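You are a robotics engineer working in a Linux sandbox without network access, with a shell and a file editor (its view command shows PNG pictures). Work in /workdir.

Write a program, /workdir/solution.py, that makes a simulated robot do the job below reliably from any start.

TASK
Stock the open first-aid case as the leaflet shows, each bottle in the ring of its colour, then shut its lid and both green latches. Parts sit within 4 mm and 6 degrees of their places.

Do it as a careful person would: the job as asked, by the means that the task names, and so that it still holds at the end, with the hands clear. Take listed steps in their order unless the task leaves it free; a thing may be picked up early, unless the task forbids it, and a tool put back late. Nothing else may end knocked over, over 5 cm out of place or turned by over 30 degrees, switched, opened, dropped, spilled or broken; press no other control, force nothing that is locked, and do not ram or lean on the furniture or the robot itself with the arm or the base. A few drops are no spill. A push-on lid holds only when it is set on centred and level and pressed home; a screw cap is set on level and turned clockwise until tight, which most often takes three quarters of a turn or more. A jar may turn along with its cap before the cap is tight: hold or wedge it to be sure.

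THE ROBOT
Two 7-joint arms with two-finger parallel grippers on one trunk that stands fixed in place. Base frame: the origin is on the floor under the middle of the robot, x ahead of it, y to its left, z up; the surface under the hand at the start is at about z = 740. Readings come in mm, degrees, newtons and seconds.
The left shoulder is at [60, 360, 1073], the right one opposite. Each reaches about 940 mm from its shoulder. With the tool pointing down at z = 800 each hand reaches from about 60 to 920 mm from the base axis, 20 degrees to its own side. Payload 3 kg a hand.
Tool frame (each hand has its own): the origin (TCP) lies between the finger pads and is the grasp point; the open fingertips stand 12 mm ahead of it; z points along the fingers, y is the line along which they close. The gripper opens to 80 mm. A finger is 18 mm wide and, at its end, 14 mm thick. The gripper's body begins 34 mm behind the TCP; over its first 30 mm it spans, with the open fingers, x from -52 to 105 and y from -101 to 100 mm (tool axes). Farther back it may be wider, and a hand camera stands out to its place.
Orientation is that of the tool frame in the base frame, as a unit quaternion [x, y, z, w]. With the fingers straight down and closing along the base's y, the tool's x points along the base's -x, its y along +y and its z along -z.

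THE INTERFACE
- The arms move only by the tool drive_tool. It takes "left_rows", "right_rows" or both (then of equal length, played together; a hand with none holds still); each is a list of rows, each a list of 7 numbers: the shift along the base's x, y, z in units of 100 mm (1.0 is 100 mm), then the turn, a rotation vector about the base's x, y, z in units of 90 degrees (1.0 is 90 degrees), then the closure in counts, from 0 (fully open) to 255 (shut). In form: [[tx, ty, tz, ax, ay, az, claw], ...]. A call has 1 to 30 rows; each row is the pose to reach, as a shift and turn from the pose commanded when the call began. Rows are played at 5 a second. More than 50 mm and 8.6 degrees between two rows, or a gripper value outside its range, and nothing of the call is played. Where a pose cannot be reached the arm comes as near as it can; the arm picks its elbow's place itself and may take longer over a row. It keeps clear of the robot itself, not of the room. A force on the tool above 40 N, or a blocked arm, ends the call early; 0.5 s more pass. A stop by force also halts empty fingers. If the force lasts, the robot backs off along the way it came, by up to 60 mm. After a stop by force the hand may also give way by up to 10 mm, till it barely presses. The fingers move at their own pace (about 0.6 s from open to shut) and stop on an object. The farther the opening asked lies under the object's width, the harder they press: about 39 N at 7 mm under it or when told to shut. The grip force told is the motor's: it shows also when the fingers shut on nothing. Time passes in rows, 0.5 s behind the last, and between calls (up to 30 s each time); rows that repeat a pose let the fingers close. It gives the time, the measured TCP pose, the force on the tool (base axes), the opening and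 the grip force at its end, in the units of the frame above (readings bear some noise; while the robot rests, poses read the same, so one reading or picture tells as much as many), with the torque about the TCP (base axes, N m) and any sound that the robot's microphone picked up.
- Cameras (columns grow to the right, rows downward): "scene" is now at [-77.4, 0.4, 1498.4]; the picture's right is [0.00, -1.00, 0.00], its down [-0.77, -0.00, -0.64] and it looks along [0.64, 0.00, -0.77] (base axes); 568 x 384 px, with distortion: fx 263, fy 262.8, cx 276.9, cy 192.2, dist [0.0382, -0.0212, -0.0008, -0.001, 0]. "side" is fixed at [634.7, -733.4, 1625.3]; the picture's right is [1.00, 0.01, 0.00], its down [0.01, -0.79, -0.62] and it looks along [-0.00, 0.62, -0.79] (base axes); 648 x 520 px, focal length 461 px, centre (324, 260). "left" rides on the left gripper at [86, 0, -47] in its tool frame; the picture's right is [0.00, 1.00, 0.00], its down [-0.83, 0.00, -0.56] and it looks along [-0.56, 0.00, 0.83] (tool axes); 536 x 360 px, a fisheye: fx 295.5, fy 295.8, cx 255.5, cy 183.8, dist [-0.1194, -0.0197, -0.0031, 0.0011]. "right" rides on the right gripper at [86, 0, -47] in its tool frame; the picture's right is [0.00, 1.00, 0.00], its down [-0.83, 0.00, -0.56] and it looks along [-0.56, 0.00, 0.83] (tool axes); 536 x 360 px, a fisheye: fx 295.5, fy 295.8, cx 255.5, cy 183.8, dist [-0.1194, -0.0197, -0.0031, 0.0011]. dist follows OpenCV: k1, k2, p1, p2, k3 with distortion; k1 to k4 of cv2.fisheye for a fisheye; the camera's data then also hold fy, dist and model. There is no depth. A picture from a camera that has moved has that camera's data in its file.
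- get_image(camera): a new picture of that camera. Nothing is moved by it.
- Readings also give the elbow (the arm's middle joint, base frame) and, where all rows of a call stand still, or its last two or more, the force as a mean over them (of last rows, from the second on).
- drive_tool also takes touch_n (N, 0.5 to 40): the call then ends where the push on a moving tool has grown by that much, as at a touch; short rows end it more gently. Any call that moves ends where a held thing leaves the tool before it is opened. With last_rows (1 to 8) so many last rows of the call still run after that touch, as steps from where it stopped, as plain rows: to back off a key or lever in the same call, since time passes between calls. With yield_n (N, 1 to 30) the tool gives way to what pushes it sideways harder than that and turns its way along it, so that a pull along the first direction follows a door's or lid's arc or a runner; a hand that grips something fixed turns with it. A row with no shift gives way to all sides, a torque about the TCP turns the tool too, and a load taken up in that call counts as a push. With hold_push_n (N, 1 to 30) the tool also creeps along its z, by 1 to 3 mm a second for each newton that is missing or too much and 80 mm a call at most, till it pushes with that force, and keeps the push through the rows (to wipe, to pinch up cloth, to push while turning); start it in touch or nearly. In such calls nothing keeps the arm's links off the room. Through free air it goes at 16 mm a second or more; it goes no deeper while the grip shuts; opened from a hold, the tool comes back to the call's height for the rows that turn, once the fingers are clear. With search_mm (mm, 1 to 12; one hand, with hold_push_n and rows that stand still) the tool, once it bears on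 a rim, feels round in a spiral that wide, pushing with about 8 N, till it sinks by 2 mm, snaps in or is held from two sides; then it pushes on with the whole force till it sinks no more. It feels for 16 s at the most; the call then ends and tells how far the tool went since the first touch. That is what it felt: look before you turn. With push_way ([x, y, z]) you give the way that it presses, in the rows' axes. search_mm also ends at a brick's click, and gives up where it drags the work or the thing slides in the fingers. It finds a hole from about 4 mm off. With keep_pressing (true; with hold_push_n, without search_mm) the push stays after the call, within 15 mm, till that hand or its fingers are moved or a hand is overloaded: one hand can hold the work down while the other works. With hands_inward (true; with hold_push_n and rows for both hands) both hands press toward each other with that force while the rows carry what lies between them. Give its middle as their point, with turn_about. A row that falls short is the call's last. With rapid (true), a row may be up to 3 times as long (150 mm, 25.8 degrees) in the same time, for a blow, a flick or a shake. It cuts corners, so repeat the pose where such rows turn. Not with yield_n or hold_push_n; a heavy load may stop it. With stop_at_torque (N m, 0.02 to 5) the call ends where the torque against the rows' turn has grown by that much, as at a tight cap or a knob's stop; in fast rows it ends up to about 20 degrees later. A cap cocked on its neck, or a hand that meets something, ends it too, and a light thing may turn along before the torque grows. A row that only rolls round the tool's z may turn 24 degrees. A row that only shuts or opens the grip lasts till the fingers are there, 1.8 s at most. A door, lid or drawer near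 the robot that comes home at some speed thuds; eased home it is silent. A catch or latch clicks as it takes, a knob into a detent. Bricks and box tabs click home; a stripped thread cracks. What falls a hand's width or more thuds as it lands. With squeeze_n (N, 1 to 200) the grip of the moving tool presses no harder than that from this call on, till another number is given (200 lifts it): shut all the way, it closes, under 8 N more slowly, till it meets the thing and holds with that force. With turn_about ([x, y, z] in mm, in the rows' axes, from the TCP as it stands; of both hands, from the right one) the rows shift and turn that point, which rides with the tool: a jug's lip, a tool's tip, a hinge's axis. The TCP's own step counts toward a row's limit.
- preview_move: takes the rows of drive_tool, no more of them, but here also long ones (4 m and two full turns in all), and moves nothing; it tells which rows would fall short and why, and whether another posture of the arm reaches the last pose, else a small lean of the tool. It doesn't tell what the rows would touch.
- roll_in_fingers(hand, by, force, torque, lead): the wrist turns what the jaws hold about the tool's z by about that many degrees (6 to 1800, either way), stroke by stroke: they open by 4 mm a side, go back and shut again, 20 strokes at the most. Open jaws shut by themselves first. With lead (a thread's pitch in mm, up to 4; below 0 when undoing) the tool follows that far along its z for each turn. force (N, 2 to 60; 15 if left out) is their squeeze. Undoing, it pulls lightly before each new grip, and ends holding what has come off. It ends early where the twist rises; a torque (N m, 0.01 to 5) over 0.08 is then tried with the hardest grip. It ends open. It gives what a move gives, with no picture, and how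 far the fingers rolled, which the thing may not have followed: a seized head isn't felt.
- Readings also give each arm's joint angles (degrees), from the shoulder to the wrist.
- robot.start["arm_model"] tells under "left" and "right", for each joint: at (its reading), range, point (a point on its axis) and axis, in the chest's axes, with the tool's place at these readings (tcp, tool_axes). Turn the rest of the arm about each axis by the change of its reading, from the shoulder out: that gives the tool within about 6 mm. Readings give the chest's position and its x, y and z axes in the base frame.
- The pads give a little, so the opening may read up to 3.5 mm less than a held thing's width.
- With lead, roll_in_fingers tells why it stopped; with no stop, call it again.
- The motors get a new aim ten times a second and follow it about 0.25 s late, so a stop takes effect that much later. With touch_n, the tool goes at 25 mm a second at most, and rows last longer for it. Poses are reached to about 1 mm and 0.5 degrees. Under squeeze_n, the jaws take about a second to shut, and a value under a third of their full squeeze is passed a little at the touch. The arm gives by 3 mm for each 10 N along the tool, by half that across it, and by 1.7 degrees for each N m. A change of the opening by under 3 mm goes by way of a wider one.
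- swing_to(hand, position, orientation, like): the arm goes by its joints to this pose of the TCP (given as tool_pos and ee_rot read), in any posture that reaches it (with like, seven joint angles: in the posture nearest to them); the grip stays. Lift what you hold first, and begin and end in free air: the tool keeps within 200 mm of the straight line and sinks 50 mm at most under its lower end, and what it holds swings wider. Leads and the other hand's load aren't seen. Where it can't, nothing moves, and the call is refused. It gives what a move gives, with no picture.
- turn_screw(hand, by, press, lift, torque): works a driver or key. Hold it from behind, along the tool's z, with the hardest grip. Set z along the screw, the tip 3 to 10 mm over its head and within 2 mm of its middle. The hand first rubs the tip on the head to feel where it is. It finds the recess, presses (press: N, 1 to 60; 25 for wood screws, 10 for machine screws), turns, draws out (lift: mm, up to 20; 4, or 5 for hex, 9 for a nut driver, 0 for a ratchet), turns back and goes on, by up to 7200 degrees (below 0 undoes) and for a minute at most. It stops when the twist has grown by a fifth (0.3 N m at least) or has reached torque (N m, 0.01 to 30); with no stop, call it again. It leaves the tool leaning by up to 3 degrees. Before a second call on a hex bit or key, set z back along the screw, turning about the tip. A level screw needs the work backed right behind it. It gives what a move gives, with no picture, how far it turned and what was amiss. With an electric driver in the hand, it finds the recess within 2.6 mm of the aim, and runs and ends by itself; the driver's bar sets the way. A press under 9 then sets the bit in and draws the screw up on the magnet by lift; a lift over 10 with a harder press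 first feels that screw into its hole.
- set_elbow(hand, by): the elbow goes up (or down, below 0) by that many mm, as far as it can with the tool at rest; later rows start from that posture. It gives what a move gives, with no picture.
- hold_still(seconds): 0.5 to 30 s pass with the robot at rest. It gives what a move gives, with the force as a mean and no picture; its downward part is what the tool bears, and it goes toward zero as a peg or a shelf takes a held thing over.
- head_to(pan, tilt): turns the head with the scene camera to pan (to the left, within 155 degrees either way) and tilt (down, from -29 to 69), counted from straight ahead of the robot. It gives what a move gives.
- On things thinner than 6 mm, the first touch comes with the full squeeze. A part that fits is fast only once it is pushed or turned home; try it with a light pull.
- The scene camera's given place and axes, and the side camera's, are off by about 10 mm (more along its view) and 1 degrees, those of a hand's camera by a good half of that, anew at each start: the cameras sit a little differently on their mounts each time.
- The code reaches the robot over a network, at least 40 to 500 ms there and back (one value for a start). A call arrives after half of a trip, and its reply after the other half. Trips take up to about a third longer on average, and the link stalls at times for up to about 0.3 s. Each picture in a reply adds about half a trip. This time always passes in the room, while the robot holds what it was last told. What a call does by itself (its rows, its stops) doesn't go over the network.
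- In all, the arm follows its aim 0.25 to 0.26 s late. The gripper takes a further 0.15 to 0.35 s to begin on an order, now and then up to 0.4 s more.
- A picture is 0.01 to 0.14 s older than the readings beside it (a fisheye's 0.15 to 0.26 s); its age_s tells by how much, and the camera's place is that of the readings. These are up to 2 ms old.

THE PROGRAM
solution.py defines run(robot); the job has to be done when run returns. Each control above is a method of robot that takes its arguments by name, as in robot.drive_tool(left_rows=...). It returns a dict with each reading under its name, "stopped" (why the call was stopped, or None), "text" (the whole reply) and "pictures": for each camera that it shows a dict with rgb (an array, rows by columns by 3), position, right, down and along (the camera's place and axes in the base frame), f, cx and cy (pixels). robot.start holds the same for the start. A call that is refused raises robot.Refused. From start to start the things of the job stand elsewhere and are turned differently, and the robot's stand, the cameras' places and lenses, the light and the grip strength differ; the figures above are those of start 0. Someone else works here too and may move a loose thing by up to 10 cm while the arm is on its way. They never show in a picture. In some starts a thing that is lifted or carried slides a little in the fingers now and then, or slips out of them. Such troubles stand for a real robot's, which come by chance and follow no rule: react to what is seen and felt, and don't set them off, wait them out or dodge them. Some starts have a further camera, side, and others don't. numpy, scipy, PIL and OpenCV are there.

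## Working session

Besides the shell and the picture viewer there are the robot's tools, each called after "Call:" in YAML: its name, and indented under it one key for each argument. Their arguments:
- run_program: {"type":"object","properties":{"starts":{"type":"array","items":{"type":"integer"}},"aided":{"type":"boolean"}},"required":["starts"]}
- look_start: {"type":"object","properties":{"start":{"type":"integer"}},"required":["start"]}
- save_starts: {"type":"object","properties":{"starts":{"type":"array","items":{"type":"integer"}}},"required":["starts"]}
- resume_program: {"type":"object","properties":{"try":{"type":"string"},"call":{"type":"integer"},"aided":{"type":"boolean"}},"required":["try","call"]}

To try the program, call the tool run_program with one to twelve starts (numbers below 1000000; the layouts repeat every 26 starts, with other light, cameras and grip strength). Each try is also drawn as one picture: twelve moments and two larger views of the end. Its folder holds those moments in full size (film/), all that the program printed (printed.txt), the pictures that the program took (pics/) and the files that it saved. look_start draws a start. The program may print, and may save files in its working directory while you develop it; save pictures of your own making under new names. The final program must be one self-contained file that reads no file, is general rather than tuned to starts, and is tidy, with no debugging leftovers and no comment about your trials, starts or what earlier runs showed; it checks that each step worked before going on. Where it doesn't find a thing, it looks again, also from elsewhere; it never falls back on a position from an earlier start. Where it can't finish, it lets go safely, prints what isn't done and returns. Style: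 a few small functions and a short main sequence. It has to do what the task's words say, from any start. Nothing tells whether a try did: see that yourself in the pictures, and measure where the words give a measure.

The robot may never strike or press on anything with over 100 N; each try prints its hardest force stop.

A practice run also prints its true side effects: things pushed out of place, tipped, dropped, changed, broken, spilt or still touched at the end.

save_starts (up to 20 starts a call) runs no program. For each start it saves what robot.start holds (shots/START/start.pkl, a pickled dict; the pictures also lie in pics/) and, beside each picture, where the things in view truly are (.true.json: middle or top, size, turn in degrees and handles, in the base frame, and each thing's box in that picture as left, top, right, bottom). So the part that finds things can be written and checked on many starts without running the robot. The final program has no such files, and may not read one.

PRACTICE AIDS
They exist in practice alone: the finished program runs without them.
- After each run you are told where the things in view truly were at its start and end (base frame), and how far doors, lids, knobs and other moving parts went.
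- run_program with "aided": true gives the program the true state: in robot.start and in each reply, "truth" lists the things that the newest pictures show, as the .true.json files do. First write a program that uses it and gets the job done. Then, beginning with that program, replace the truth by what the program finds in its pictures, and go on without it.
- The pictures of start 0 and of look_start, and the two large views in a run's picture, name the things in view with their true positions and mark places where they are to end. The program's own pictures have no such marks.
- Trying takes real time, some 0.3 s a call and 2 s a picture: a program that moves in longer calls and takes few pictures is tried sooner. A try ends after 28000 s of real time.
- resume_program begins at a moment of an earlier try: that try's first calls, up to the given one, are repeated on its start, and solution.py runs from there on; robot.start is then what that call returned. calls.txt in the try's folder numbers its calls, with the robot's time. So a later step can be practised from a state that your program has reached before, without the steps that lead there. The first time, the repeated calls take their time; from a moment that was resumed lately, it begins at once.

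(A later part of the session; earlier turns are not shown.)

```bash
cd /workdir && cat src/f_find.py src/g_plan.py
```

```text
# ---------------------------------------------------------------- finding things

HUES = {                                      # logs of red / green, blue / green and brightness, and their spreads
    "wood": (0.24, -0.41, -0.5, 0.05, 0.07, 0.5), "white": (0.01, -0.01, -0.1, 0.05, 0.07, 0.5),
    "mint": (-0.085, -0.055, -0.3, 0.04, 0.05, 0.6), "green": (-0.6, -0.58, -1.0, 0.25, 0.13, 0.7),
    "teal": (-0.65, -0.02, -1.3, 0.22, 0.1, 0.6), "blue": (-0.3, 0.34, -0.6, 0.22, 0.14, 0.7),
    "yellow": (0.16, -1.2, -0.2, 0.07, 0.4, 0.6), "brown": (0.48, -0.5, -1.3, 0.12, 0.2, 0.45),
    "pink": (0.39, -0.15, -0.6, 0.07, 0.09, 0.6), "beige": (0.14, -0.205, 0.05, 0.03, 0.04, 0.26)}
WHITE_OVER_WOOD = np.array([1.55, 1.88, 2.78])
WORKTOP = np.array([(200, -720), (1080, 760)])
CELL, LAYER = 4.0, 8.0


def table_grid(area, height=0.0, cell=CELL):
    x, y = np.meshgrid(*[np.arange(low, high, cell) for low, high in np.transpose(area)], indexing="ij")
    return np.dstack([x, y, np.full(x.shape, TABLE + height)])


def usual_colour(views, points, others):
    points = points.reshape(-1, 3)
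    return np.median(np.vstack([sample(view.rgb, view.project(points[view.sees(points, others)])) for view in views]), axis=0)


def likeness(view, rgb, shaded=False):
    """How much pixels look like each of the named colours, from 0 to 1. In the shade, brightness tells nothing."""
    logs = np.log(rgb / view.arm.white + 0.04, dtype=np.float32)
    traits = (logs[..., 0] - logs[..., 1], logs[..., 2] - logs[..., 1], logs.max(-1))[:2 if shaded else 3]
    odds = np.stack([(1 + sum(((trait - hue[index]) / hue[index + 3]) ** 2 for index, trait in enumerate(traits)) / 4) ** -4
                     for hue in HUES.values()], axis=-1)
    return odds / (odds.sum(-1, keepdims=True) + 0.002)


def agreement(part, views, others):
    """How well the pictures show the part's colours where they would be in sight, from 0 to 1."""
    shape, stride = part.shape, len(part.shape.skin) // 1500 + 1
    points, normals = moved(part.pose, shape.skin[::stride]), shape.normals[::stride] @ part.pose[:3, :3].T
    expected = shape.colours[::stride, None] == np.array(list(HUES))
    alike, areas = np.zeros(len(HUES)), np.full(len(HUES), 1e-9)
    for view in views:
        facing = (unit(view.eye - points) * normals).sum(1) - 0.2
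        seen = facing > 0
        seen[seen] = view.sees(points[seen], [part, *others])
        shown = likeness(view, sample(view.rgb, view.project(points[seen])), norm(view.eye - part.middle) < 250)
        alike += facing[seen] @ (expected[seen] * shown)
        areas += facing[seen] @ expected[seen]
    return np.exp(np.average(np.log(alike / areas + 0.01), weights=np.sqrt(areas)))


class ColourMap:
    """For each spot over an area of the table, how much the pictures agree that it has a colour."""

    def __init__(self, views, area, screens=()):
        self.views, self.area, self.layers = views, area, {}
        self.stacks = [(likeness(view, view.rgb) * 255).astype(np.uint8) for view in views]
        self.trusts = [view.open.copy() for view in views]
        for (view, trust), part in product(zip(views, self.trusts), screens):
            hull = cv2.convexHull(view.project(moved(part.pose, part.shape.rims[:, :3])).astype(np.int32))
            trust *= cv2.fillConvexPoly(np.ones_like(trust), hull, 0.03)

    def layer(self, colour, level):
        if level not in self.layers:
            spots, total, whole = table_grid(self.area, level * LAYER), 0, 0.001
            for view, stack, trust in zip(self.views, self.stacks, self.trusts):
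                pixels = view.project(spots)
                weight = sample(trust, pixels) * (400 / norm(spots - view.eye, axis=2).astype(np.float32)) ** 4
                total, whole = total + sample(stack, pixels) * weight[..., None], whole + weight
            self.layers[level] = dict(zip(HUES, np.moveaxis(total, 2, 0).copy() / whole / 255))
        return self.layers[level][colour]

    def share(self, colour, points):
        """For each spot, how much of a colour the points meet when they are shifted there."""
        cells = np.round(points / (CELL, CELL, LAYER)).astype(int)
        (rows, columns), rim = self.layer(colour, cells[0, 2]).shape, abs(cells[:, :2]).max()
        total = np.zeros((rows + 2 * rim, columns + 2 * rim), np.float32)
        for row, column, level in cells:
            total[rim - row:, rim - column:][:rows, :columns] += self.layer(colour, level)
        return total[rim:, rim:][:rows, :columns] / len(cells)

    def guesses(self, shape, lie, yaws, allowed, count):
        """The likeliest poses of a shape that lies on the table in a given way: its colours
        should be where it is, and not round it."""
        points, chance = moved(lie, shape.skin), np.random.default_rng(0)
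        upper = (shape.normals @ lie[2, :3] > -0.3) & (points[:, 2] > 1) & (shape.colours != "plain")
        colours, areas = np.unique(shape.colours[upper], return_counts=True)
        low, high = points[upper].min(0), points[upper].max(0)
        around = outline(*((high - low)[:2] / 2 + 12), 12, 12)[0] + (low + high)[:2] / 2
        spots = table_grid(self.area)
        scores = np.tile(allowed(spots).astype(np.float32), (len(yaws), 1, 1))
        for colour, weight in zip(colours, areas ** 0.5 / (areas ** 0.5).sum()):
            inside = chance.choice(points[upper & (shape.colours == colour)], 80)
            outside = np.c_[around, np.full(len(around), np.percentile(inside[:, 2], 70))]
            for score, yaw in zip(scores, yaws):
                contrast = self.share(colour, moved(turn(z=yaw), inside)) - 0.7 * self.share(colour, moved(turn(z=yaw), outside))
                score *= np.maximum(contrast, 0.01) ** weight
        poses = []
        for _ in range(count):
            index, row, column = np.unravel_index(scores.argmax(), scores.shape)
            poses.append(shift(*spots[row, column]) @ turn(z=yaws[index]) @ lie)
            alike = abs((yaws - yaws[index] + 180) % 360 - 180) < 50
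            scores[np.multiply.outer(alike, norm(spots - spots[row, column], axis=2) < 15 + (high - low)[:2].min() / 3)] = 0
        return poses


def nearest_views(views, point, others, count=4):
    """The pictures that show a point best."""
    return sorted(views, key=lambda view: norm(view.eye - point) + 1000 * (not view.sees(point[None], [])[0])
                  + 400 * (not view.sees(point[None], others)[0]))[:count]


# ---------------------------------------------------------------- planning moves

def tightness(room):
    return 12 / (np.maximum(room, 0) + 1)


def best_postures(space, pose):
    """The cost and posture of the easiest few clear ways to hold the tool at a pose."""
    postures = space.arm.chain.postures(pose)
    costs = space.arm.awkwardness(postures) + abs(postures - space.arm.posture).max(1) / 200
    easiest = np.argsort(costs)[:40]
    if not len(easiest):
        return []
    rooms = space.link_room(postures[easiest])
    costs = costs[easiest] + tightness(rooms / 2)
    return [(costs[index], postures[easiest[index]]) for index in np.argsort(costs) if rooms[index] > 0][:5:2]


def lifts(space, posture):
    """Clear paths up from a posture, to several heights, with their lengths."""
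    chain = space.arm.chain
    pose = chain.tool(posture)
    inward = unit((chain.shoulder - pose[:3, 3]) * [1, 1, 0])
    enough = min(space.room(posture[None], -99) - 1, 2)
    found = [(0, posture[None])]
    for height in (50, 110, 180, 260, 350):
        for back in (0, 50, 120) * bool(pose[2, 3] + height < TABLE + 560):
            path = chain.follow(posture, shift(*(UP * height + inward * back)) @ pose)
            if path is not None and space.room(path[::-2], enough) >= enough:
                found.append((height + back, path))
                break
    return found


def crossings(ups, downs):
    """Ways to try from any of some paths up to any of some paths down, each with the room it should have:
    straight across at first, then by a detour."""
    ways = [(up, down) for (_, up), (_, down) in sorted(product(ups, downs), key=lambda way: way[0][0] + way[1][0])]
    for enough, (up, down) in product((AMPLE, 12, 5), ways):
        yield enough, up, [up[-1], down[-1]], down
    chance = np.random.default_rng(0)
    for enough in np.linspace(15, 1, 200):
        up, down = ways[chance.integers(len(ways))]
        detour = up[-1] + (down[-1] - up[-1]) * chance.uniform(0, 1, 7) + chance.normal(0, 10, 7)
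        yield enough, up, [up[-1], detour, down[-1]], down


def travel(space, posture):
    """Takes the arm to a posture by the lowest clear way: up, across by its joints, and down."""
    def between(start, end, weights):
        return np.linspace(start, end, int(norm((end - start) * weights)) + 2)

    arm, space = space.arm, space.as_it_stands()
    for enough, up, stops, down in crossings(lifts(space, arm.posture), lifts(space, posture)):
        legs = list(zip(stops, stops[1:]))
        path = np.vstack([between(*leg, np.array([6, 5, 5, 5, 3, 3, 1.5]) / 10) for leg in legs])
        if arm.chain.slack(stops[1]) > 1 and space.room(path, enough) >= enough:
            arm.move(*[arm.chain.tool(top) for top in up[1:][-1:]])
            for stop in np.vstack([between(*leg, np.array([2, 2, 2, 2, 2, 2, 1]) / 170)[1:] for leg in legs]):
                arm.swing(stop)
            arm.move(*[arm.chain.tool(end) for end in down[:-1][:1]])
            return
    raise Trouble("there is no clear way for the arm")


def go_to(space, poses):
    """Takes the tool to the first of some poses that it can get to."""
    space = space.as_it_stands()
    for pose in poses:
        if pose is space.arm.pose:
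            return None
        for _, posture in best_postures(space, pose)[:1]:
            if space.room(posture[None], 15) >= 15:
                return travel(space, posture)
    raise Trouble("the arm cannot get there")


class Approach:
    """A way into a tool pose: the shifts from the pose to pass and the postures on the way, outermost first."""

    def __init__(self, cost, shifts=(), postures=(), twin=None):
        self.cost, self.shifts, self.postures, self.twin = cost, shifts, postures, twin

    def __bool__(self):
        return len(self.shifts) > 0


def way_out(space, loaded, pose, posture, shifts):
    """The room and the postures on a way out of a pose. The load counts after the first leg."""
    room, postures = AMPLE, [posture]
    for step in [shifts[0] * 0.8 + shifts[-1] * 0.2] + [shifts[-1] + UP * height for height in range(0, 280, 45)]:
        room = min(room, loaded.hand_room(shift(*step) @ pose)) if room > 0 else room
    for index, step in enumerate(shifts):
        path = space.arm.chain.follow(postures[-1], shift(*step) @ pose) if room > 0 else None
        if path is None:
            return -1, None
        room = min(room, (loaded if index else space).room(path[1:]))
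        postures += list(path[1:])
    return room, np.array(postures)


def best_approach(space, loaded, options, exits, bound):
    """The cheapest approach to any of some options, each a cost, a tool pose and the twin it is for."""
    best = Approach(bound)
    starts = [(cost + effort, pose, twin, posture) for cost, pose, twin in options
              for effort, posture in best_postures(space, pose)]
    for cost, pose, twin, posture in sorted(starts, key=lambda start: start[0])[:18]:
        for detour, shifts in exits(pose):
            if cost + detour + 1.5 < best.cost and next(space.patience, None):
                room, postures = way_out(space, loaded, pose, posture, shifts)
                if room > 0 and cost + detour + tightness(room) < best.cost:
                    best = Approach(cost + detour + tightness(room), shifts[::-1], postures[::-1], twin)
    return best


def within_reach(arm, pose):
    return pose[2, 2] < -0.4 and abs(pose[2, 1]) < 0.135 and len(arm.chain.postures(pose)) > 0


RELEASE, HOPELESS = 3.6, 70.0


def pick_opening(width):
    return min(width + 16, 80)


def plan_pick(space, item, grip, bound):
    """The approach to a grip on an item. It is first lifted out of what it stands in."""
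    def exits(pose):
        aside = [turn(z=yaw)[:3, 0] * far + UP * 22 for far in (70, 130) for yaw in range(0, 360, 45)]
        ways = [(0, UP * 47), (1, pose[:3, 2] * -70), *[(3, step) for step in aside if item.base is None]]
        return [(cost, [first, first + step]) for cost, step in ways]

    first = UP * (28 if item.base is None else max(TABLE + 100 - item.skin[:, 2].min(), 28))
    empty = space.with_hand(pick_opening(item.width))
    loaded = space.with_hand(item.width, moved(inv(grip), item.shape.skin[::3]))
    takes = [(cost, item.pose @ twin @ grip, twin) for cost, twin in item.takes]
    rooms = [(empty.hand_room(take[1]), *take) for take in takes if within_reach(space.arm, take[1])]
    options = [(cost + tightness(room), pose, twin) for room, cost, pose, twin in rooms if room > 0.5]
    return best_approach(empty, loaded, options, exits, bound)


def release_height(space, item, pose):
    """How far above a tool pose the fingers first have room to let go, and that room; None if too high."""
    empty = space.with_hand(item.width + RELEASE)
    if empty.hand_room(shift(z=item.drop) @ pose) > 0.4:
        for height in range(0, item.drop + 1, 2):
            room = empty.hand_room(shift(z=height) @ pose)
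            if room > 0.4:
                return height, room
    return None


def plan_place(space, item, grip, frame, berths, bound=HOPELESS):
    """The approach for letting an item go over any of some berths in a frame."""
    def exits(pose):
        return [(0, [UP * max(TABLE + 125 - moved(pose, loaded.load)[:, 2].min(), 60)])]

    loaded = space.with_hand(item.width, moved(inv(grip), item.shape.skin[::3]))
    options = []
    for berth in berths:
        pose = frame @ berth @ grip
        release = within_reach(space.arm, pose) and release_height(space, item, pose)
        if release:
            options.append((release[0] / 4 + tightness(release[1]) / 3, shift(z=release[0]) @ pose, berth))
    return best_approach(space.with_hand(item.width + RELEASE), loaded, options, exits, bound)


def plan_fetch(space, item, direct, bound=HOPELESS):
    """The best grip on an item and the approach to it, or None. A direct grip also suits the item's seat."""
    best = None
    for cost, grip in item.grips:
        if cost + 7 > bound:
            break
        skin = moved(inv(grip), item.shape.skin)
        if space.with_hand(pick_opening(item.width)).clears(skin):
            pick = plan_pick(space, item, grip, bound - cost - 3)
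            if pick and direct:
                place = plan_place(space, item, grip, item.host.pose, item.berths, bound - cost - pick.cost)
                cost, pick = cost + place.cost, place and pick
            if pick:
                pick.cost += cost
                best, bound = (grip, pick), pick.cost - 1
    return best


def plan_stroke(spaces, options):
    """The cheapest way to pass a row of tool poses, each in its own space, from 75 mm over the first on.
    Each option is a cost, the poses and the twin it is for."""
    best, arm = Approach(HOPELESS), spaces[0].arm
    for cost, poses, twin in options:
        if cost + 4 < best.cost and all(space.hand_room(pose) > 1 for space, pose in zip(spaces, poses)):
            for _, posture in best_postures(spaces[0], shift(z=75) @ poses[0]):
                postures, room = [posture], AMPLE
                for space, pose in zip(spaces, poses):
                    path = arm.chain.follow(postures[-1], pose) if room > 1 else None
                    room = -1 if path is None else min(room, space.room(path[-1:]))
                    postures += [] if path is None else [path[-1]]
                total = cost + arm.awkwardness(np.array(postures)).max() + tightness(room)
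                if room > 1 and total < best.cost:
                    best = Approach(total, [UP * 75, UP * 20], postures, twin)
    return best
```

```bash
cd /workdir && cat src/h_world.py src/i_way.py
```

```text
# ---------------------------------------------------------------- knowing where things are

HINGE, LATCH_PIVOT = shift(0, 90, 75), shift(0, -180.7, 17.8)
WALL_GAP = 16
TABLE_LOOKS = [(450, -360, 0, 85), (800, -360, 0, 68), (830, -70, 20, 57), (640, -400, -80, 75)]


class World:
    """Both arms, and all that has been seen on the table."""

    def __init__(self, robot):
        self.arms = left, right = Arm(robot, "left"), Arm(robot, "right")
        left.other, right.other = right, left
        self.case, self.rack = Part("case", CASE), Part("rack", RACK)
        self.lid = Part("lid", LID, base=self.case)
        self.latches = [Part("latch", LATCH, base=self.lid) for _ in SIDES]
        self.steps = leaflet_steps(self.case)
        self.items = sum(self.steps, [])
        self.furniture = np.zeros((0, 3))
        self.worktop = WORKTOP
        self.lid_angle, self.latch_angles = np.inf, [np.inf, np.inf]

    def set_lid(self, lid_angle, latch_angles):
        self.lid_angle, self.latch_angles = float(lid_angle), list(latch_angles)
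        self.lid.offset = HINGE @ turn(x=-lid_angle)
        for latch, side, latch_angle in zip(self.latches, SIDES, latch_angles):
            latch.offset = shift(80 * side) @ LATCH_PIVOT @ turn(x=-latch_angle)

    def solids(self, *but):
        """The parts that hide what is behind them."""
        parts = [self.case, self.rack, *self.latches, *[item for item in self.items if not item.lost]]
        return [part for part in parts if part.offset is not None and part not in but]

    def kit(self):
        """The case and all that moves along with it."""
        return [self.case, self.lid, *self.latches, *[item for item in self.items if isinstance(item.base, Part)]]

    def kit_shape(self):
        """How the case and all that moves along with it look from above."""
        shape, inward, kit = copy(CASE), inv(self.case.pose), self.kit()
        skin = np.vstack([part.skin for part in kit])
        bare = ~np.any([part.hides(self.case.middle + UP * 600, skin) for part in kit if part is not self.lid], axis=0)
        shape.skin = moved(inward, skin)[bare]
        shape.normals = np.vstack([part.shape.normals @ (inward @ part.pose)[:3, :3].T for part in kit])[bare]
        shape.colours = np.concatenate([part.shape.colours for part in kit])[bare]
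        return shape

    @contextmanager
    def supposing(self, pose, lid_angle=None):
        """For planning as if the case stood at another pose, or its lid at another angle."""
        actual, self.case.pose = (self.case.pose, self.lid_angle), pose
        self.set_lid(self.lid_angle if lid_angle is None else lid_angle, self.latch_angles)
        try:
            yield
        finally:
            self.case.pose = actual[0]
            self.set_lid(actual[1], self.latch_angles)

    def space(self, arm, *but):
        parts = self.solids(arm.held, *but) + [self.lid] * (self.lid.offset is not None and self.lid not in but)
        return Space(arm, np.vstack([self.furniture] + [part.skin for part in parts]))

    def on_table(self, spots, margin=0):
        return ((spots[..., :2] > self.worktop[0] + margin) & (spots[..., :2] < self.worktop[1] - margin)).all(-1)

    def carrier(self):
        """The arm that holds something, if one does."""
        return next((arm for arm in self.arms if arm.held), None)

    def arms_for(self, point):
        return sorted(self.arms, key=lambda arm: norm(arm.chain.shoulder - point))


def park(world, arm):
    if abs(arm.posture - arm.parked).max() > 10:
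        travel(world.space(arm), arm.parked)


def looks_at(world, arm, sights):
    """Pictures from those of some sights that the arm can get to; each is a point, a yaw, a dip and a distance."""
    views = []
    park(world, arm.other)
    if arm.claw and not arm.held:
        arm.jaws(80)
    for target, yaw, dip, distance in sights:
        poses = [arm.looking(np.array(target), yaw + aside, dip - flatter, distance + back) for aside, back, flatter
                 in product((0, 25, -25), (0, 70, 150), (0, 12, 24))]
        try:
            go_to(world.space(arm), poses)
            views.append(arm.look())
        except Trouble:
            continue
    return views


def rating(part, views, others, freedom=FLAT, axes=np.eye(3)):
    """Fits a part to the pictures, and tells how well its edges and colours agree with them."""
    return refine(part, views, others, freedom, axes) * agreement(part, views, others)


def greenness(views, points):
    """How green the pictures are at each row of points."""
    total, count = 0, 1e-6
    for view in views:
        pixels = view.project(points)
        red, green, blue = np.moveaxis(sample(view.rgb, pixels) / view.arm.white + 0.04, -1, 0)
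        seen = sample(view.open, pixels)
        total, count = total + (np.clip(np.log(green / np.maximum(red, blue)), 0, 0.3) * seen).sum(-1), count + seen.sum(-1)
    return total / count / 0.3


def find_lid(world, views):
    """Reads the angles of the lid and its latches off their green, and tells how much of it there was."""
    lids, flaps = np.arange(0, 125.0), np.arange(0, 150.0, 3)
    flap = np.array(list(product((-18, 0, 18), [0], spread(-38, -2, 6))))
    flap = np.array([[moved(shift(80 * side) @ LATCH_PIVOT @ turn(x=-by), flap) for by in flaps] for side in SIDES])
    poses = [world.case.pose @ HINGE @ turn(x=-by) for by in lids]
    rims = greenness(views, np.array([moved(pose, LID_RIM.rims[::3, :3]) for pose in poses]))
    latches = greenness(views, np.array([moved(pose, flap) for pose in poses]))
    scores = 2 * rims + latches.max(2).mean(1)
    world.set_lid(lids[scores.argmax()], [np.median(flaps[row >= row.max() * 0.97]) for row in latches[scores.argmax()]])
    return scores.max()


def find_case(world, views):
    """Finds the case anywhere on the table. Its lid tells its back from its front."""
    case, found = world.case, []
    for case.pose in ColourMap(views, WORKTOP).guesses(CASE, np.eye(4), np.arange(0, 180, 4), world.on_table, 4):
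        share = refine(case, views, [], FLAT * 2.5)
        for case.pose in [case.pose @ twin for twin in TWO_WAYS]:
            found.append((share * find_lid(world, views), case.pose))
    score, case.pose = max(found, key=lambda guess: guess[0])
    find_lid(world, views)
    return score


def case_sights(world, arm):
    return [(world.case.middle, yaw * arm.mirror, dip, 400) for yaw, dip in ((-70, 80), (10, 62), (100, 70))]


def meet_the_case(world):
    """Finds the case, and calibrates the hands' cameras on it. Gives the pictures taken."""
    views = []
    for arm in world.arms:
        arm.move(shift(z=max(TABLE + 440 - arm.pose[2, 3], 0)) @ arm.pose)
    for x, yaw in ((540, 55), (600, 0), (450, 100)):
        for arm in world.arms:
            views += looks_at(world, arm, [((x, 30, TABLE), yaw * arm.mirror, 64, 590)])
            own = [view for view in views if view.arm is arm]
            arm.white = usual_colour(own, table_grid([(300, -500), (900, 500)], cell=15), []) * WHITE_OVER_WOOD
            find_pads(own)
        if find_case(world, views) > 0.4:
            break
    else:
        raise Trouble("the case is nowhere to be seen")
    for arm in world.arms[::-1]:
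        views += looks_at(world, arm, case_sights(world, arm) + table_sights(arm))
        own = [view for view in views if view.arm is arm]
        floor = moved(world.case.pose, table_grid([(-110, -55), (110, 55)], 4 - TABLE, 8))
        arm.white = usual_colour(own, floor, [world.case, world.lid])
        find_pads(own)
    refine(world.case, views, [], FLAT * 1.5)
    if calibrate(views, [world.case], (8, 6, 5, 4, 3, 3, 2, 2, 1.5, 1.5)) < 0.35:
        raise Trouble("the cameras could not be calibrated")
    find_lid(world, views)
    world.case.lost = False
    return views


def table_sights(arm, aside=0):
    return [((x, y * arm.mirror, TABLE), (yaw + aside) * arm.mirror, dip, 420 / np.sin(np.radians(dip)))
            for x, y, yaw, dip in TABLE_LOOKS]


def tried(world, views, shape, pose, freedom, axes):
    """The rating of a shape near a guessed pose, and the pose that fits best there."""
    part, others = Part("guess", shape, pose), [world.case, *world.latches]
    return rating(part, nearest_views(views, part.middle, others + [world.lid]), others, freedom, axes), part.pose


def candidates(world, colours, shape, lies, is_round):
    """The ratings and poses of the places where a shape may lie, best first."""
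    found = []
    for lie in lies:
        yaws = np.zeros(1) if is_round and abs(lie[2, 2]) > 0.5 else np.arange(0, 360, 6)
        freedom = FLAT * np.r_[0.8 + abs(lie[:2, :3]) @ shape.size / 70, 1, 1, 1, 1.2 if len(yaws) > 1 else 0.001]
        found += [tried(world, colours.views, shape, pose, freedom, (pose @ inv(lie))[:3, :3])
                  for pose in colours.guesses(shape, lie, yaws, world.on_table, 6)]
    return sorted(found, key=lambda guess: -guess[0])


def is_taken(world, shape, pose):
    """Whether something else is known to be where a shape would be."""
    points = moved(pose, shape.skin[::7])
    return any((part.shape.distance(moved(inv(part.pose), points)) < 3).mean() > 0.3 for part in world.solids())


def find_items(world, colours, items, upright, enough):
    """Seeks lost items in a colour map, large ones first."""
    for item in sorted(items, key=lambda item: -norm(item.shape.size)):
        for score, pose in candidates(world, colours, item.shape, item.lies[:1 if upright else None], item.round):
            if score > enough and not is_taken(world, item.shape, pose):
                item.base, item.pose, item.lost = None, pose, False
                break


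def find_rack(world, colours, enough):
    """Finds the rack with its dividers, taking care not to mistake one of them for the other."""
    _, pose = candidates(world, colours, FULL_RACK, ONE_WAY, False)[0]
    score, pose = max((tried(world, colours.views, FULL_RACK, pose @ shift(x, y) @ twin, FLAT * [3, 1, 1, 1, 1, 1], pose[:3, :3])
                       for x, y, twin in product((0, 25, -25), (0, 50, -50), TWO_WAYS)), key=lambda guess: guess[0])
    if score > enough:
        world.rack.pose = pose
        for divider, side in zip(world.items, SIDES):
            divider.pose, divider.lost = pose @ shift(0, 25 * side, 6), False


def blobs(mask, width):
    """A mask without what is narrower than a width."""
    return cv2.morphologyEx(mask.astype(np.uint8), cv2.MORPH_OPEN, np.ones((int(width / CELL) | 1,) * 2))


def map_worktop(world, colours):
    wood = table_grid(WORKTOP)[blobs(colours.layer("wood", 0) > 0.25, 40) > 0, :2]
    world.worktop = np.array([wood.min(0), wood.max(0)])


def map_furniture(world, colours):
    """Takes the table's far and left ends for walls, and all else on it that is neither wood nor known for heaps."""
    spots, (far, left) = table_grid(WORKTOP), world.worktop[1] + WALL_GAP
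    heights = spread(TABLE, TABLE + 800, 16)
    walls = [*product([far], spread(WORKTOP[0, 1], left, 16), heights[:30]), *product(spread(0, far, 16), [left], heights)]
    known = cKDTree(np.vstack([part.skin for part in world.solids() + [world.lid]])[:, :2])
    unknown = known.query(spots[..., :2], distance_upper_bound=16)[0] > 15
    strange = 1 - blobs(1 - blobs((colours.layer("wood", 0) < 0.1) & unknown & (spots[..., 0] > 320), 24), 50)
    tops = np.clip((distance_transform_edt(strange, (CELL, CELL * 5)) - CELL) * 1.75, 46, 280)
    heaps = (spots + tops[..., None] * UP)[::2, ::2][strange[::2, ::2] > 0]
    heaps = heaps[(heaps[:, :2] < world.worktop[1] - 8).all(1)]
    world.furniture = np.vstack([walls, heaps, heaps - UP * 15, heaps - UP * 30])


def take_stock(world, views):
    """Finds everything on the table."""
    colours = ColourMap(views, WORKTOP, [world.case, world.lid])
    map_worktop(world, colours)
    find_rack(world, colours, 0.2)
    find_items(world, colours, world.items[2:], True, 0.15)
    map_furniture(world, colours)


# ---------------------------------------------------------------- making way

WALL_GRIPS = pitched([(0, shift(-38, -81.85, 81) @ twin @ downward()) for twin in TWO_WAYS])[:10]
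WALL_OPENING = 12


def slide_path(start, end):
    step = step_to(start, end)
    return [nudged(start, step * share) for share in spread(0, 1, 1 / (norm(step * [1, 1, 0, 0, 0, 4]) / 15 + 1))]


def case_stands(world, fixed):
    """The poses that the case can be slid to, nearest first, each with the loose items that are in the way.
    Those with none come first."""
    start, kit = world.case.pose, world.kit()
    own = cKDTree(moved(inv(start), np.vstack([world.case.skin, world.lid.skin])))
    loose = [item for item in world.solids(*kit, *fixed) if isinstance(item, Item)]
    groups = [np.vstack([world.furniture] + [part.skin[::5] for part in world.solids(*kit, *loose)])] + [item.skin[::5] for item in loose]
    points, firsts = np.vstack(groups), np.cumsum([0] + [len(group) for group in groups[:-1]])

    def gaps(pose):
        return np.minimum.reduceat(own.query(moved(inv(pose), points), distance_upper_bound=25)[0], firsts)

    least, crowded = np.minimum(gaps(start) - 1, 15), []
    steps = [np.array([x, y, 0, 0, 0, yaw]) for x, y, yaw in product(range(-320, 161, 40), range(-200, 201, 40), range(-60, 61, 20))]
    for step in sorted(steps, key=lambda step: norm(step * [1, 1, 0, 0, 0, 4]))[1:]:
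        pose = nudged(start, step)
        handy = max(norm((pose[:3, 3] - arm.chain.shoulder)[:2]) for arm in world.arms) < 770
        if handy and world.on_table(moved(pose, CASE.rims[:, :3]), 20).all() and gaps(pose)[0] > 15:
            hit = np.any([gaps(between) < least for between in slide_path(start, pose)], axis=0)
            if not hit.any():
                yield pose, []
            elif not hit[0]:
                crowded.append((pose, [item for item, is_hit in zip(loose, hit[1:]) if is_hit]))
    yield from sorted(crowded, key=lambda stand: sum(norm(item.shape.size) for item in stand[1]))


def plan_slide(world, arm, goal):
    """The approach to the case's front wall by which an arm can slide it to a pose."""
    path = slide_path(world.case.pose, goal)[:-1:3] + [goal]
    spaces = []
    for pose in path + [goal]:
        with world.supposing(pose):
            spaces.append(world.space(arm).with_hand(WALL_OPENING))
    return plan_stroke(spaces, [(cost, [pose @ grip for pose in path + [shift(z=90) @ goal]], grip) for cost, grip in WALL_GRIPS])


def access_test(world, items):
    """A test of whether the case, where it stands, lets an arm get at one of some items; None if it never would."""
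    def has_access():
        spaces = {arm: Space(arm, np.vstack([part.skin[::2] for part in kit])) for arm in world.arms}
        return any(spaces[arm].with_hand(pick_opening(item.width)).room(postures, 12) >= 12 for item, arm, postures in picks)

    kit, picks = world.kit(), []
    for item, arm in product(items, world.arms):
        space = world.space(arm, item, *kit)
        for cost, grip in item.grips[:0 if item in kit else None]:
            if sum(pick[:2] == (item, arm) for pick in picks) < 6:
                picks += [(item, arm, pick.postures[::-3]) for pick in [plan_pick(space, item, grip, 30 - cost)] if pick]
    return has_access if picks else None


def plan_way(world, suits, fixed):
    """Seeks a stand for the case that suits, without disturbing some fixed items. Gives the items that are
    in the way, the stand, and the arm and approach for sliding it there; or None."""
    deadline = time.process_time() + 100
    for pose, in_the_way in case_stands(world, fixed):
        with world.supposing(pose):
            suitable = suits()
        for arm in world.arms_for(world.case.middle) * suitable:
            approach = plan_slide(world, arm, pose)
            if approach:
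                return in_the_way, pose, arm, approach
        if time.process_time() > deadline:
            break
    return None
```

```bash
cd /workdir && cat src/j_handle.py src/k_stock.py
```

```text
# ---------------------------------------------------------------- handling one item

IN_HAND = np.array([4, 0.3, 4, 0.4, 4, 0.4])
SLIDES = list(product((0, 6, 12, 18, -6, -12, -18), (0, 8, -8, 16, -16)))
LOOSE = np.array([5, 5, 5, 5, 5, 4.0])


def flat_freedom(part):
    upright = part.round and abs(part.pose[2, 2]) > 0.5
    return FLAT * [1, 1, 1, 1, 1, 0.001 if upright else 1]


def spot(world, part, views, enough=0.2):
    """Measures anew a part that rests on something. Tells whether it is still about where it was."""
    before, others = part.pose, world.solids(part)
    score = track(part, views, others, flat_freedom(part)) * agreement(part, views, others) ** 0.5
    log("spot", part, views, score, step_to(before, part.pose))
    if score < enough:
        part.pose = before
    return score >= enough


def in_sight(world, part, view):
    """Whether a picture should show a good deal of a part."""
    return len(view.edges(part, world.solids(part) + [world.lid])[0]) > min(0.6 * len(part.shape.rims), 60)


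def watch_table(world, view, *but):
    """Marks as lost the items on the table that a picture should show and doesn't."""
    for item in world.items:
        if not item.lost and item.base is None and item not in but and norm(view.eye - item.middle) < 350:
            if in_sight(world, item, view):
                score = agreement(item, [view], world.solids(item) + [world.lid])
                if score < 0.3:
                    log("watch", item, [view], score)
                item.lost = score < 0.05


def watch_hosts(world, item, views):
    """Measures anew what an item is to go into."""
    for host in dict.fromkeys([world.case, item.host]):
        if any(in_sight(world, host, view) for view in views) and not spot(world, host, views):
            world.case.lost = True
            raise Trouble(f"the {host.name} is not where it was")


def fit_load(world, arm, views, starts=((0, 0),)):
    """The share of the held item's edges that the pictures show, and its pose, sought from some
    starts: each tells how far it may have sunk and turned in the fingers."""
    item, fits = arm.held, []
    for sunk, turned in starts:
        guess = copy(item)
        guess.pose = shift(z=-sunk) @ arm.pose @ turn(y=turned) @ item.offset
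        share = track(guess, views, world.solids(item), IN_HAND, arm.pose[:3, :3])
        fits.append((share - min(item.gap_to(guess.pose) / 80, 0.08), guess.pose))
    share, pose = max(fits, key=lambda fit: fit[0])
    log("load", item, views, fits[0][0], share, step_to(item.offset, inv(arm.pose) @ pose))
    return share, pose


def holds(arm, item):
    return abs(arm.width + 1 - item.width) < min(4, item.width * 0.6)


def come_to(world, arm, part, grip, approach):
    """Brings the tool to a grip on a part, looking at the part on the way in."""
    travel(world.space(arm), approach.postures[0])
    planned = part.centred
    for step in approach.shifts:
        arm.move(shift(*step) @ part.pose @ grip, pace=5, rest=1, touch_n=5)
        view = arm.look()
        part.lost = not spot(world, part, [view])
        watch_table(world, view, part)
        if part.lost or norm(step_to(planned, part.centred)) > 7:
            raise Trouble(f"the {part.name} is not where it was")
    arm.move(part.pose @ grip, pace=3, rest=2, touch_n=4)


def pick_up(world, arm, item, grip, approach):
    arm.jaws(pick_opening(item.width))
    come_to(world, arm, item, approach.twin @ grip, approach)
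    arm.jaws(0)
    view = arm.look()
    if not holds(arm, item):
        arm.jaws(pick_opening(item.width))
        item.lost = True
        raise Trouble(f"the fingers missed the {item.name}")
    seen = inv(arm.pose) @ item.pose
    meant = min((inv(twin @ grip) for twin in item.twins), key=lambda pose: norm(step_to(pose, seen)))
    item.pose = arm.pose @ nudged(meant, step_to(meant, seen) * [1, 0, 1, 0, 1, 0])
    item.imprint, arm.held = view.imprint(item, world.solids(item)), item
    item.put_on(arm)
    log("grip", item, [view], arm.width, step_to(meant, seen), len(item.imprint[0]))
    first, *rest = [shift(*step) @ arm.aim for step in approach.shifts[::-1]]
    arm.move(first, pace=4)
    arm.move(*rest, pace=10)


def entry_height(space, item, goal):
    """How far above a pose an item that is lowered first comes close to anything."""
    near = space.points[space.tree.query_ball_point(moved(goal, item.shape.middle), norm(item.shape.size) / 2 + 70)]
    return next((height for height in range(90, 0, -2)
                 if item.shape.distance(moved(inv(shift(z=height) @ goal), near)).min() < 2.5), 0)


PROBES = [(0, 0), (0, 0)] + [turn(z=yaw)[:2, 0] * far for far, by in ((0.9, 90), (1.8, 60)) for yaw in range(0, 360, by)]


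def side_poses(world, arm):
    """The poses from which the other arm's camera would see a held item from its side, best first."""
    item, helper = arm.held, arm.other
    boxes = np.r_[HAND_BOXES, finger_boxes(arm.width), [CAMERA_BOX]].reshape(-1, 3, 2)
    hand = Shape(*[block("plain", x.mean(), y.mean(), z, np.ptp(x) / 2, np.ptp(y) / 2) for x, y, z in boxes], spacing=40)
    screens, rims = [Part("hand", hand, arm.pose), world.case, *world.latches], moved(item.pose, item.shape.rims[::4, :3])

    def worth(pose):
        eye, along = (pose @ helper.mount)[:3, [3, 2]].T
        clear = ~np.any([part.hides(eye, rims) for part in screens], axis=0) * (1 - world.lid.hides(eye, rims) / 2)
        broadside = abs(unit(eye - item.middle) @ arm.pose[:3, 1])
        return clear.mean() * broadside * (angle(along, item.middle - eye) < 22) * 300 / norm(eye - item.middle)

    toward = np.degrees(np.arctan2(*(item.middle - helper.chain.shoulder)[1::-1]))
    poses = [helper.looking(item.middle, toward + aside, dip, distance)
             for distance, dip, aside in product((280, 340, 400), (45, 32), range(-100, 101, 20))]
    rated = [(worth(helper.pose) * 1.5, helper.pose)] + [(worth(pose), pose) for pose in poses]
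    return [pose for value, pose in sorted(rated, key=lambda pair: -pair[0]) if value > 0.06]


def side_views(world, arm):
    """A picture of what an arm holds, taken by the other arm and lined up on the case; none if there is no way to."""
    helper, case = arm.other, copy(world.case)
    try:
        go_to(world.space(helper), side_poses(world, arm))
    except Trouble:
        return []
    view = helper.look()
    if in_sight(world, world.case, view) and track(case, [view], world.solids(world.case)) > 0.4:
        log("side", arm.held, [view], step_to(case.pose, world.case.pose))
        view.tool = world.case.pose @ inv(case.pose) @ view.tool
    return [view]


def watch_load(world, arm):
    """Measures the held item's hosts, and how it sits in the fingers. The other arm looks too if the item seems to
    have slid, or is too thin to tell. Gives how far it has slid."""
    item, views = arm.held, [arm.look()]
    if not holds(arm, item):
        raise Trouble(f"the {item.name} has slipped out")
    watch_hosts(world, item, views)
    if item.thin:
        views = []
    else:
        share, pose = fit_load(world, arm, views)
        if share > 0.5 and item.gap_to(pose) < 1.5:
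            return 0
    sides = side_views(world, arm)
    share, pose = fit_load(world, arm, views + sides, SLIDES) if views + sides else (0, item.pose)
    slide = item.gap_to(pose)
    if share > 0.3:
        item.pose, item.imprint = pose, None
        item.imprint = views and views[0].imprint(item, world.solids(item))
    return slide


def insert(world, arm, berth):
    """Lowers the held item into its host. Where it meets a rim, it is lifted and tried again a little aside."""
    item, planned = arm.held, arm.held.offset

    def over(height, aside=(0, 0)):
        return shift(*aside, height) @ item.host.pose @ berth @ inv(item.offset)

    watch_load(world, arm)
    entry = entry_height(world.space(arm), item, item.host.pose @ berth)
    for attempt, aside in enumerate(PROBES):
        release = release_height(world.space(arm), item, over(0))
        if not release or norm(step_to(planned, item.offset)[3:]) > 5:
            raise Trouble(f"the grip on the {item.name} no longer suits")
        top = max(entry, release[0])
        arm.move(over(top + 4, aside), pace=5, rest=2, touch_n=5)
        watch_load(world, arm)
        arm.move(over(top + 2, aside), pace=1, rest=3, touch_n=5)
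        stopped = arm.drive(over(release[0] or -1, aside), pace=2, rest=1, touch_n=4 + attempt / 10)
        if (arm.pose - over(release[0]))[2, 3] < 3.5:
            watch_load(world, arm)
        log("down", item, [], attempt, entry, release[0], (arm.pose - over(release[0]))[2, 3], item.gap_to(over(release[0]) @ item.offset), bool(stopped))
        if (item.skin - moved(over(release[0]) @ item.offset, item.shape.skin))[:, 2].max() < 5:
            return
        arm.move(shift(z=6) @ arm.pose, pace=2)
    raise Trouble(f"the {item.name} does not go in")


def let_go(world, arm):
    """Opens the fingers as far as there is room, and lifts them clear."""
    item, space = arm.held, world.space(arm)
    item.put_on(None)
    arm.held = None
    arm.jaws(item.width + next((more for more in (14, 8) if space.with_hand(item.width + more).hand_room(arm.pose) > 1.5), RELEASE))
    arm.move(shift(z=30) @ arm.aim, pace=4)


def inspect(world, item, views):
    """Measures an item that should rest in its host: level on its seat, or else higher or tilted.
    It is lost if it is not about there."""
    others, seat, fits = world.solids(item), item.pose, []
    for height, freedom, bonus in [(0, flat_freedom(item), 0.15), *[(height, LOOSE, 0) for height in range(0, 25, 6)]]:
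        item.pose = shift(z=height) @ seat
        fits.append((track(item, views, others, freedom) + bonus, item.pose))
        if fits[0][0] > 0.7:
            break
    share, item.pose = max(fits, key=lambda fit: fit[0])
    item.lost = share < 0.4 or agreement(item, views, others) < 0.1
    log("insp", item, views, fits[0][0] - 0.15, share, step_to(inv(item.host.pose) @ seat, item.offset), item.miss(), agreement(item, views, others))


def put_in(world, arm, approach):
    """Takes the held item to its seat, and looks at how it sits there."""
    item = arm.held
    travel(world.space(arm), approach.postures[0])
    insert(world, arm, approach.twin)
    let_go(world, arm)
    item.base, item.offset = item.host, approach.twin
    views = [arm.look()]
    arm.move(shift(z=45) @ arm.aim, pace=12)
    views.append(arm.look())
    watch_hosts(world, item, views)
    inspect(world, item, views)
    if item.seated:
        item.offset = approach.twin


def spare_spots(world, arm, item, taken):
    """Free spots on the table well within an arm's reach, the roomiest and nearest first."""
    spots = table_grid([(280, -480), (800, 480)], cell=25).reshape(-1, 3)
    radius = norm(item.shape.size) / 2
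    things = np.vstack([world.space(arm, item).points[::3], *taken])
    rooms = cKDTree(things[:, :2]).query(spots[:, :2])[0] - radius
    reaches = norm((spots - arm.chain.shoulder)[:, :2], axis=1)
    costs = norm(spots - item.middle, axis=1) / 8 - np.minimum(rooms, 60)
    fit = (rooms > 5) & (reaches > 330) & (reaches < 700) & world.on_table(spots, radius + 40)
    return spots[fit][np.argsort(costs[fit])]


def set_aside(world, arm, taken=()):
    """Sets the held item down on a free spot of the table, off some points that are taken."""
    item, space = arm.held, world.space(arm)
    for place in spare_spots(world, arm, item, taken)[:12]:
        frame, grip = shift(*place), inv(item.offset)
        rolls = sorted(item.twins, key=lambda twin: abs((item.lies[0] @ twin @ grip)[2, 1]) + (item.lies[0] @ twin @ grip)[2, 2])
        approach = plan_place(space, item, grip, frame, [twin @ item.lies[0] @ rolls[0] for twin in ROUND])
        if approach:
            travel(space, approach.postures[0])
            watch_load(world, arm)
            pose = frame @ approach.twin @ inv(item.offset)
            if not arm.drive(shift(z=6) @ pose, pace=5, touch_n=4):
                arm.drive(shift(z=-2) @ pose, pace=1.5, touch_n=3)
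            let_go(world, arm)
            item.pose = frame @ approach.twin
            return
    raise Trouble(f"there is no free spot for the {item.name}")


def slide_case(world, goal, arm, approach):
    """Pinches the case's front wall and slides it over the table."""
    arm.jaws(WALL_OPENING)
    come_to(world, arm, world.case, approach.twin, approach)
    arm.jaws(0)
    world.case.put_on(arm)
    stopped = arm.drive(*[pose @ approach.twin for pose in slide_path(world.case.pose, goal)], pace=5, rest=2, touch_n=25)
    world.case.put_on(None)
    log("slid", world.case, [], arm.force, arm.width, stopped)
    arm.jaws(WALL_OPENING)
    arm.move(shift(z=90) @ arm.aim, pace=8)
    world.case.lost = not spot(world, world.case, [arm.look()])


def drag(world, arm, item, step):
    """Presses the shut fingertips on a pack and draws it along by a step. Tells whether there was a way to."""
    def shifted(pose):
        return nudged(item.centred, step) @ inv(item.centred) @ pose

    space = world.space(arm, item).with_hand(0)
    grips = [shift(z=item.shape.size[2] + 15) @ twin @ downward() for twin in ROUND]
    rooms = [min(space.hand_room(item.pose @ grip), space.hand_room(shifted(item.pose @ grip))) for grip in grips]
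    options = [(tightness(room), item.pose @ grip, grip) for room, grip in zip(rooms, grips) if room > 3.5]
    approach = best_approach(space, space, options, lambda _: [(0, [UP * 60])], HOPELESS)
    if approach:
        arm.jaws(0)
        come_to(world, arm, item, approach.twin, approach)
        arm.drive(shift(z=-6) @ arm.aim, pace=0.7, touch_n=3)
        stopped = arm.drive(shifted(shift(z=-2) @ arm.pose), pace=max(norm(step) / 15, 1), rest=2)
        log("drag", item, [], step, arm.force, stopped)
        item.nudge(step)
        arm.move(shift(z=50) @ arm.aim, pace=8)
        item.lost = not spot(world, item, [arm.look()])
    return bool(approach)


# ---------------------------------------------------------------- stocking the case

def seek_case(world):
    """Finds the case again, with what is in it, from new sides each time."""
    case, aside = world.case, (0, 35, -35)[world.case.searches % 3]
    views = [view for arm in world.arms if not arm.held for view in looks_at(world, arm, [
        (case.middle, (yaw + aside) * arm.mirror, 68, 500) for yaw in (-40, 25, 90)])]
    case.searches += 1
    if views:
        last, colours, found = case.pose, ColourMap(views, case.middle[:2] + [[-330], [330]]), []
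        for case.pose in [last, *colours.guesses(world.kit_shape(), np.eye(4), yaw_of(last) + np.arange(-48, 49, 4), world.on_table, 3)]:
            found.append((rating(case, views, world.solids(case), FLAT * 2), case.pose))
        score, pose = max(found, key=lambda guess: guess[0])
        case.pose, case.lost = (pose, False) if score > 0.2 else (last, True)
        log("seek", case, views, score, step_to(last, pose))


def seek(world, items):
    """Looks for lost items: first where they last were, then all over the table; from new sides each time."""
    for item in [item for item in items if item.offset is not None]:
        middle = np.r_[item.middle[:2], TABLE]
        arm = world.arms_for(middle)[0]
        toward = np.degrees(np.arctan2(*(middle - arm.chain.shoulder)[1::-1])) + 20 * (item.searches % 3)
        views = looks_at(world, arm, [(middle, toward + aside, dip, 360) for aside, dip in ((-60, 65), (0, 80), (60, 65))])
        find_items(world, ColourMap(views, middle[:2] + [[-200], [200]], [world.case]), [item], False, 0.25)
        log("seek", item, views, item.lost, item.middle - middle)
    if any(item.lost for item in items):
        aside = (40, -40, 0)[items[0].searches % 3]
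        views = [view for arm in world.arms for view in looks_at(world, arm, table_sights(arm, aside))]
        colours = ColourMap(views, WORKTOP, [world.case, world.lid])
        if world.rack.offset is None:
            find_rack(world, colours, 0.25)
        find_items(world, colours, [item for item in items if item.lost], False, 0.15)
        log("seek", items[0], views, [item.name for item in items if item.lost])
    for item in items:
        item.searches = (item.searches + 1) * item.lost


def fetch(world, items, direct):
    """Picks up the first of some items that there is a way to. Tells whether there was one."""
    for rank, item in product((0, 1), items):
        arm = world.arms_for(item.middle)[rank]
        plan = plan_fetch(world.space(arm, item), item, direct, 45)
        if plan:
            log("plan", item, [], arm.side, direct, plan[1].cost, plan[0][:3, 3])
            park(world, arm.other)
            pick_up(world, arm, item, *plan)
            return True
    return False


def make_way(world, suits, fixed=()):
    """Slides the case to a stand that suits, or sets aside a thing that keeps it from that."""
    plan = suits and plan_way(world, suits, fixed)
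    if plan:
        in_the_way, goal, arm, approach = plan
        log("way", world.case, [], [item.name for item in in_the_way], step_to(world.case.pose, goal))
        if not in_the_way:
            park(world, arm.other)
            slide_case(world, goal, arm, approach)
        elif fetch(world, in_the_way, False):
            own = moved(inv(world.case.pose), np.vstack([world.case.skin, world.lid.skin])[::20])
            set_aside(world, world.carrier(), [moved(pose, own) for pose in slide_path(world.case.pose, goal)])
    return bool(plan)


def shove(world, items):
    """Draws a pack that lies in the case onto its seat, or one on the table toward the case."""
    for item, rank in product([item for item in items if item.shape in (CARTON, WIPES)], (0, 1)):
        if item.base is None:
            step = np.r_[unit((world.case.middle - item.middle)[:2]) * 45, 0, 0, 0, 0]
        else:
            step = min((step_to(item.pose, item.host.pose @ item.seat @ twin) for twin in item.twins), key=norm) * [1, 1, 0, 0, 0, 1]
        arm = world.arms_for(item.middle)[rank]
        park(world, arm.other)
        if drag(world, arm, item, step):
            return True
    return False


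def deliver(world, arm, waiting):
    """Puts the held item in if its turn has come and the grip suits, and else sets it aside."""
    item = arm.held
    park(world, arm.other)
    approach = item in waiting and plan_place(world.space(arm), item, inv(item.offset), item.host.pose, item.berths)
    if approach:
        put_in(world, arm, approach)
    else:
        set_aside(world, arm)


def get_at(world, items):
    """Does the simplest thing that brings one of some items nearer to its seat. Tells whether there was any."""
    return (shove(world, [item for item in items if item.base]) or fetch(world, items, True) or fetch(world, items, False)
            or shove(world, items) or make_way(world, access_test(world, items), items))


def advance(world, waiting):
    """Takes one step toward stocking some waiting items."""
    lost = [item for item in world.items if item.lost]
    if world.carrier():
        deliver(world, world.carrier(), waiting)
    elif any(item.searches == 0 for item in lost) or not get_at(world, [item for item in waiting if not item.lost]):
        seek(world, lost)
        if not lost or all(item.lost for item in waiting):
            raise Trouble(f"the {waiting[0].name} cannot be found or got at")
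```

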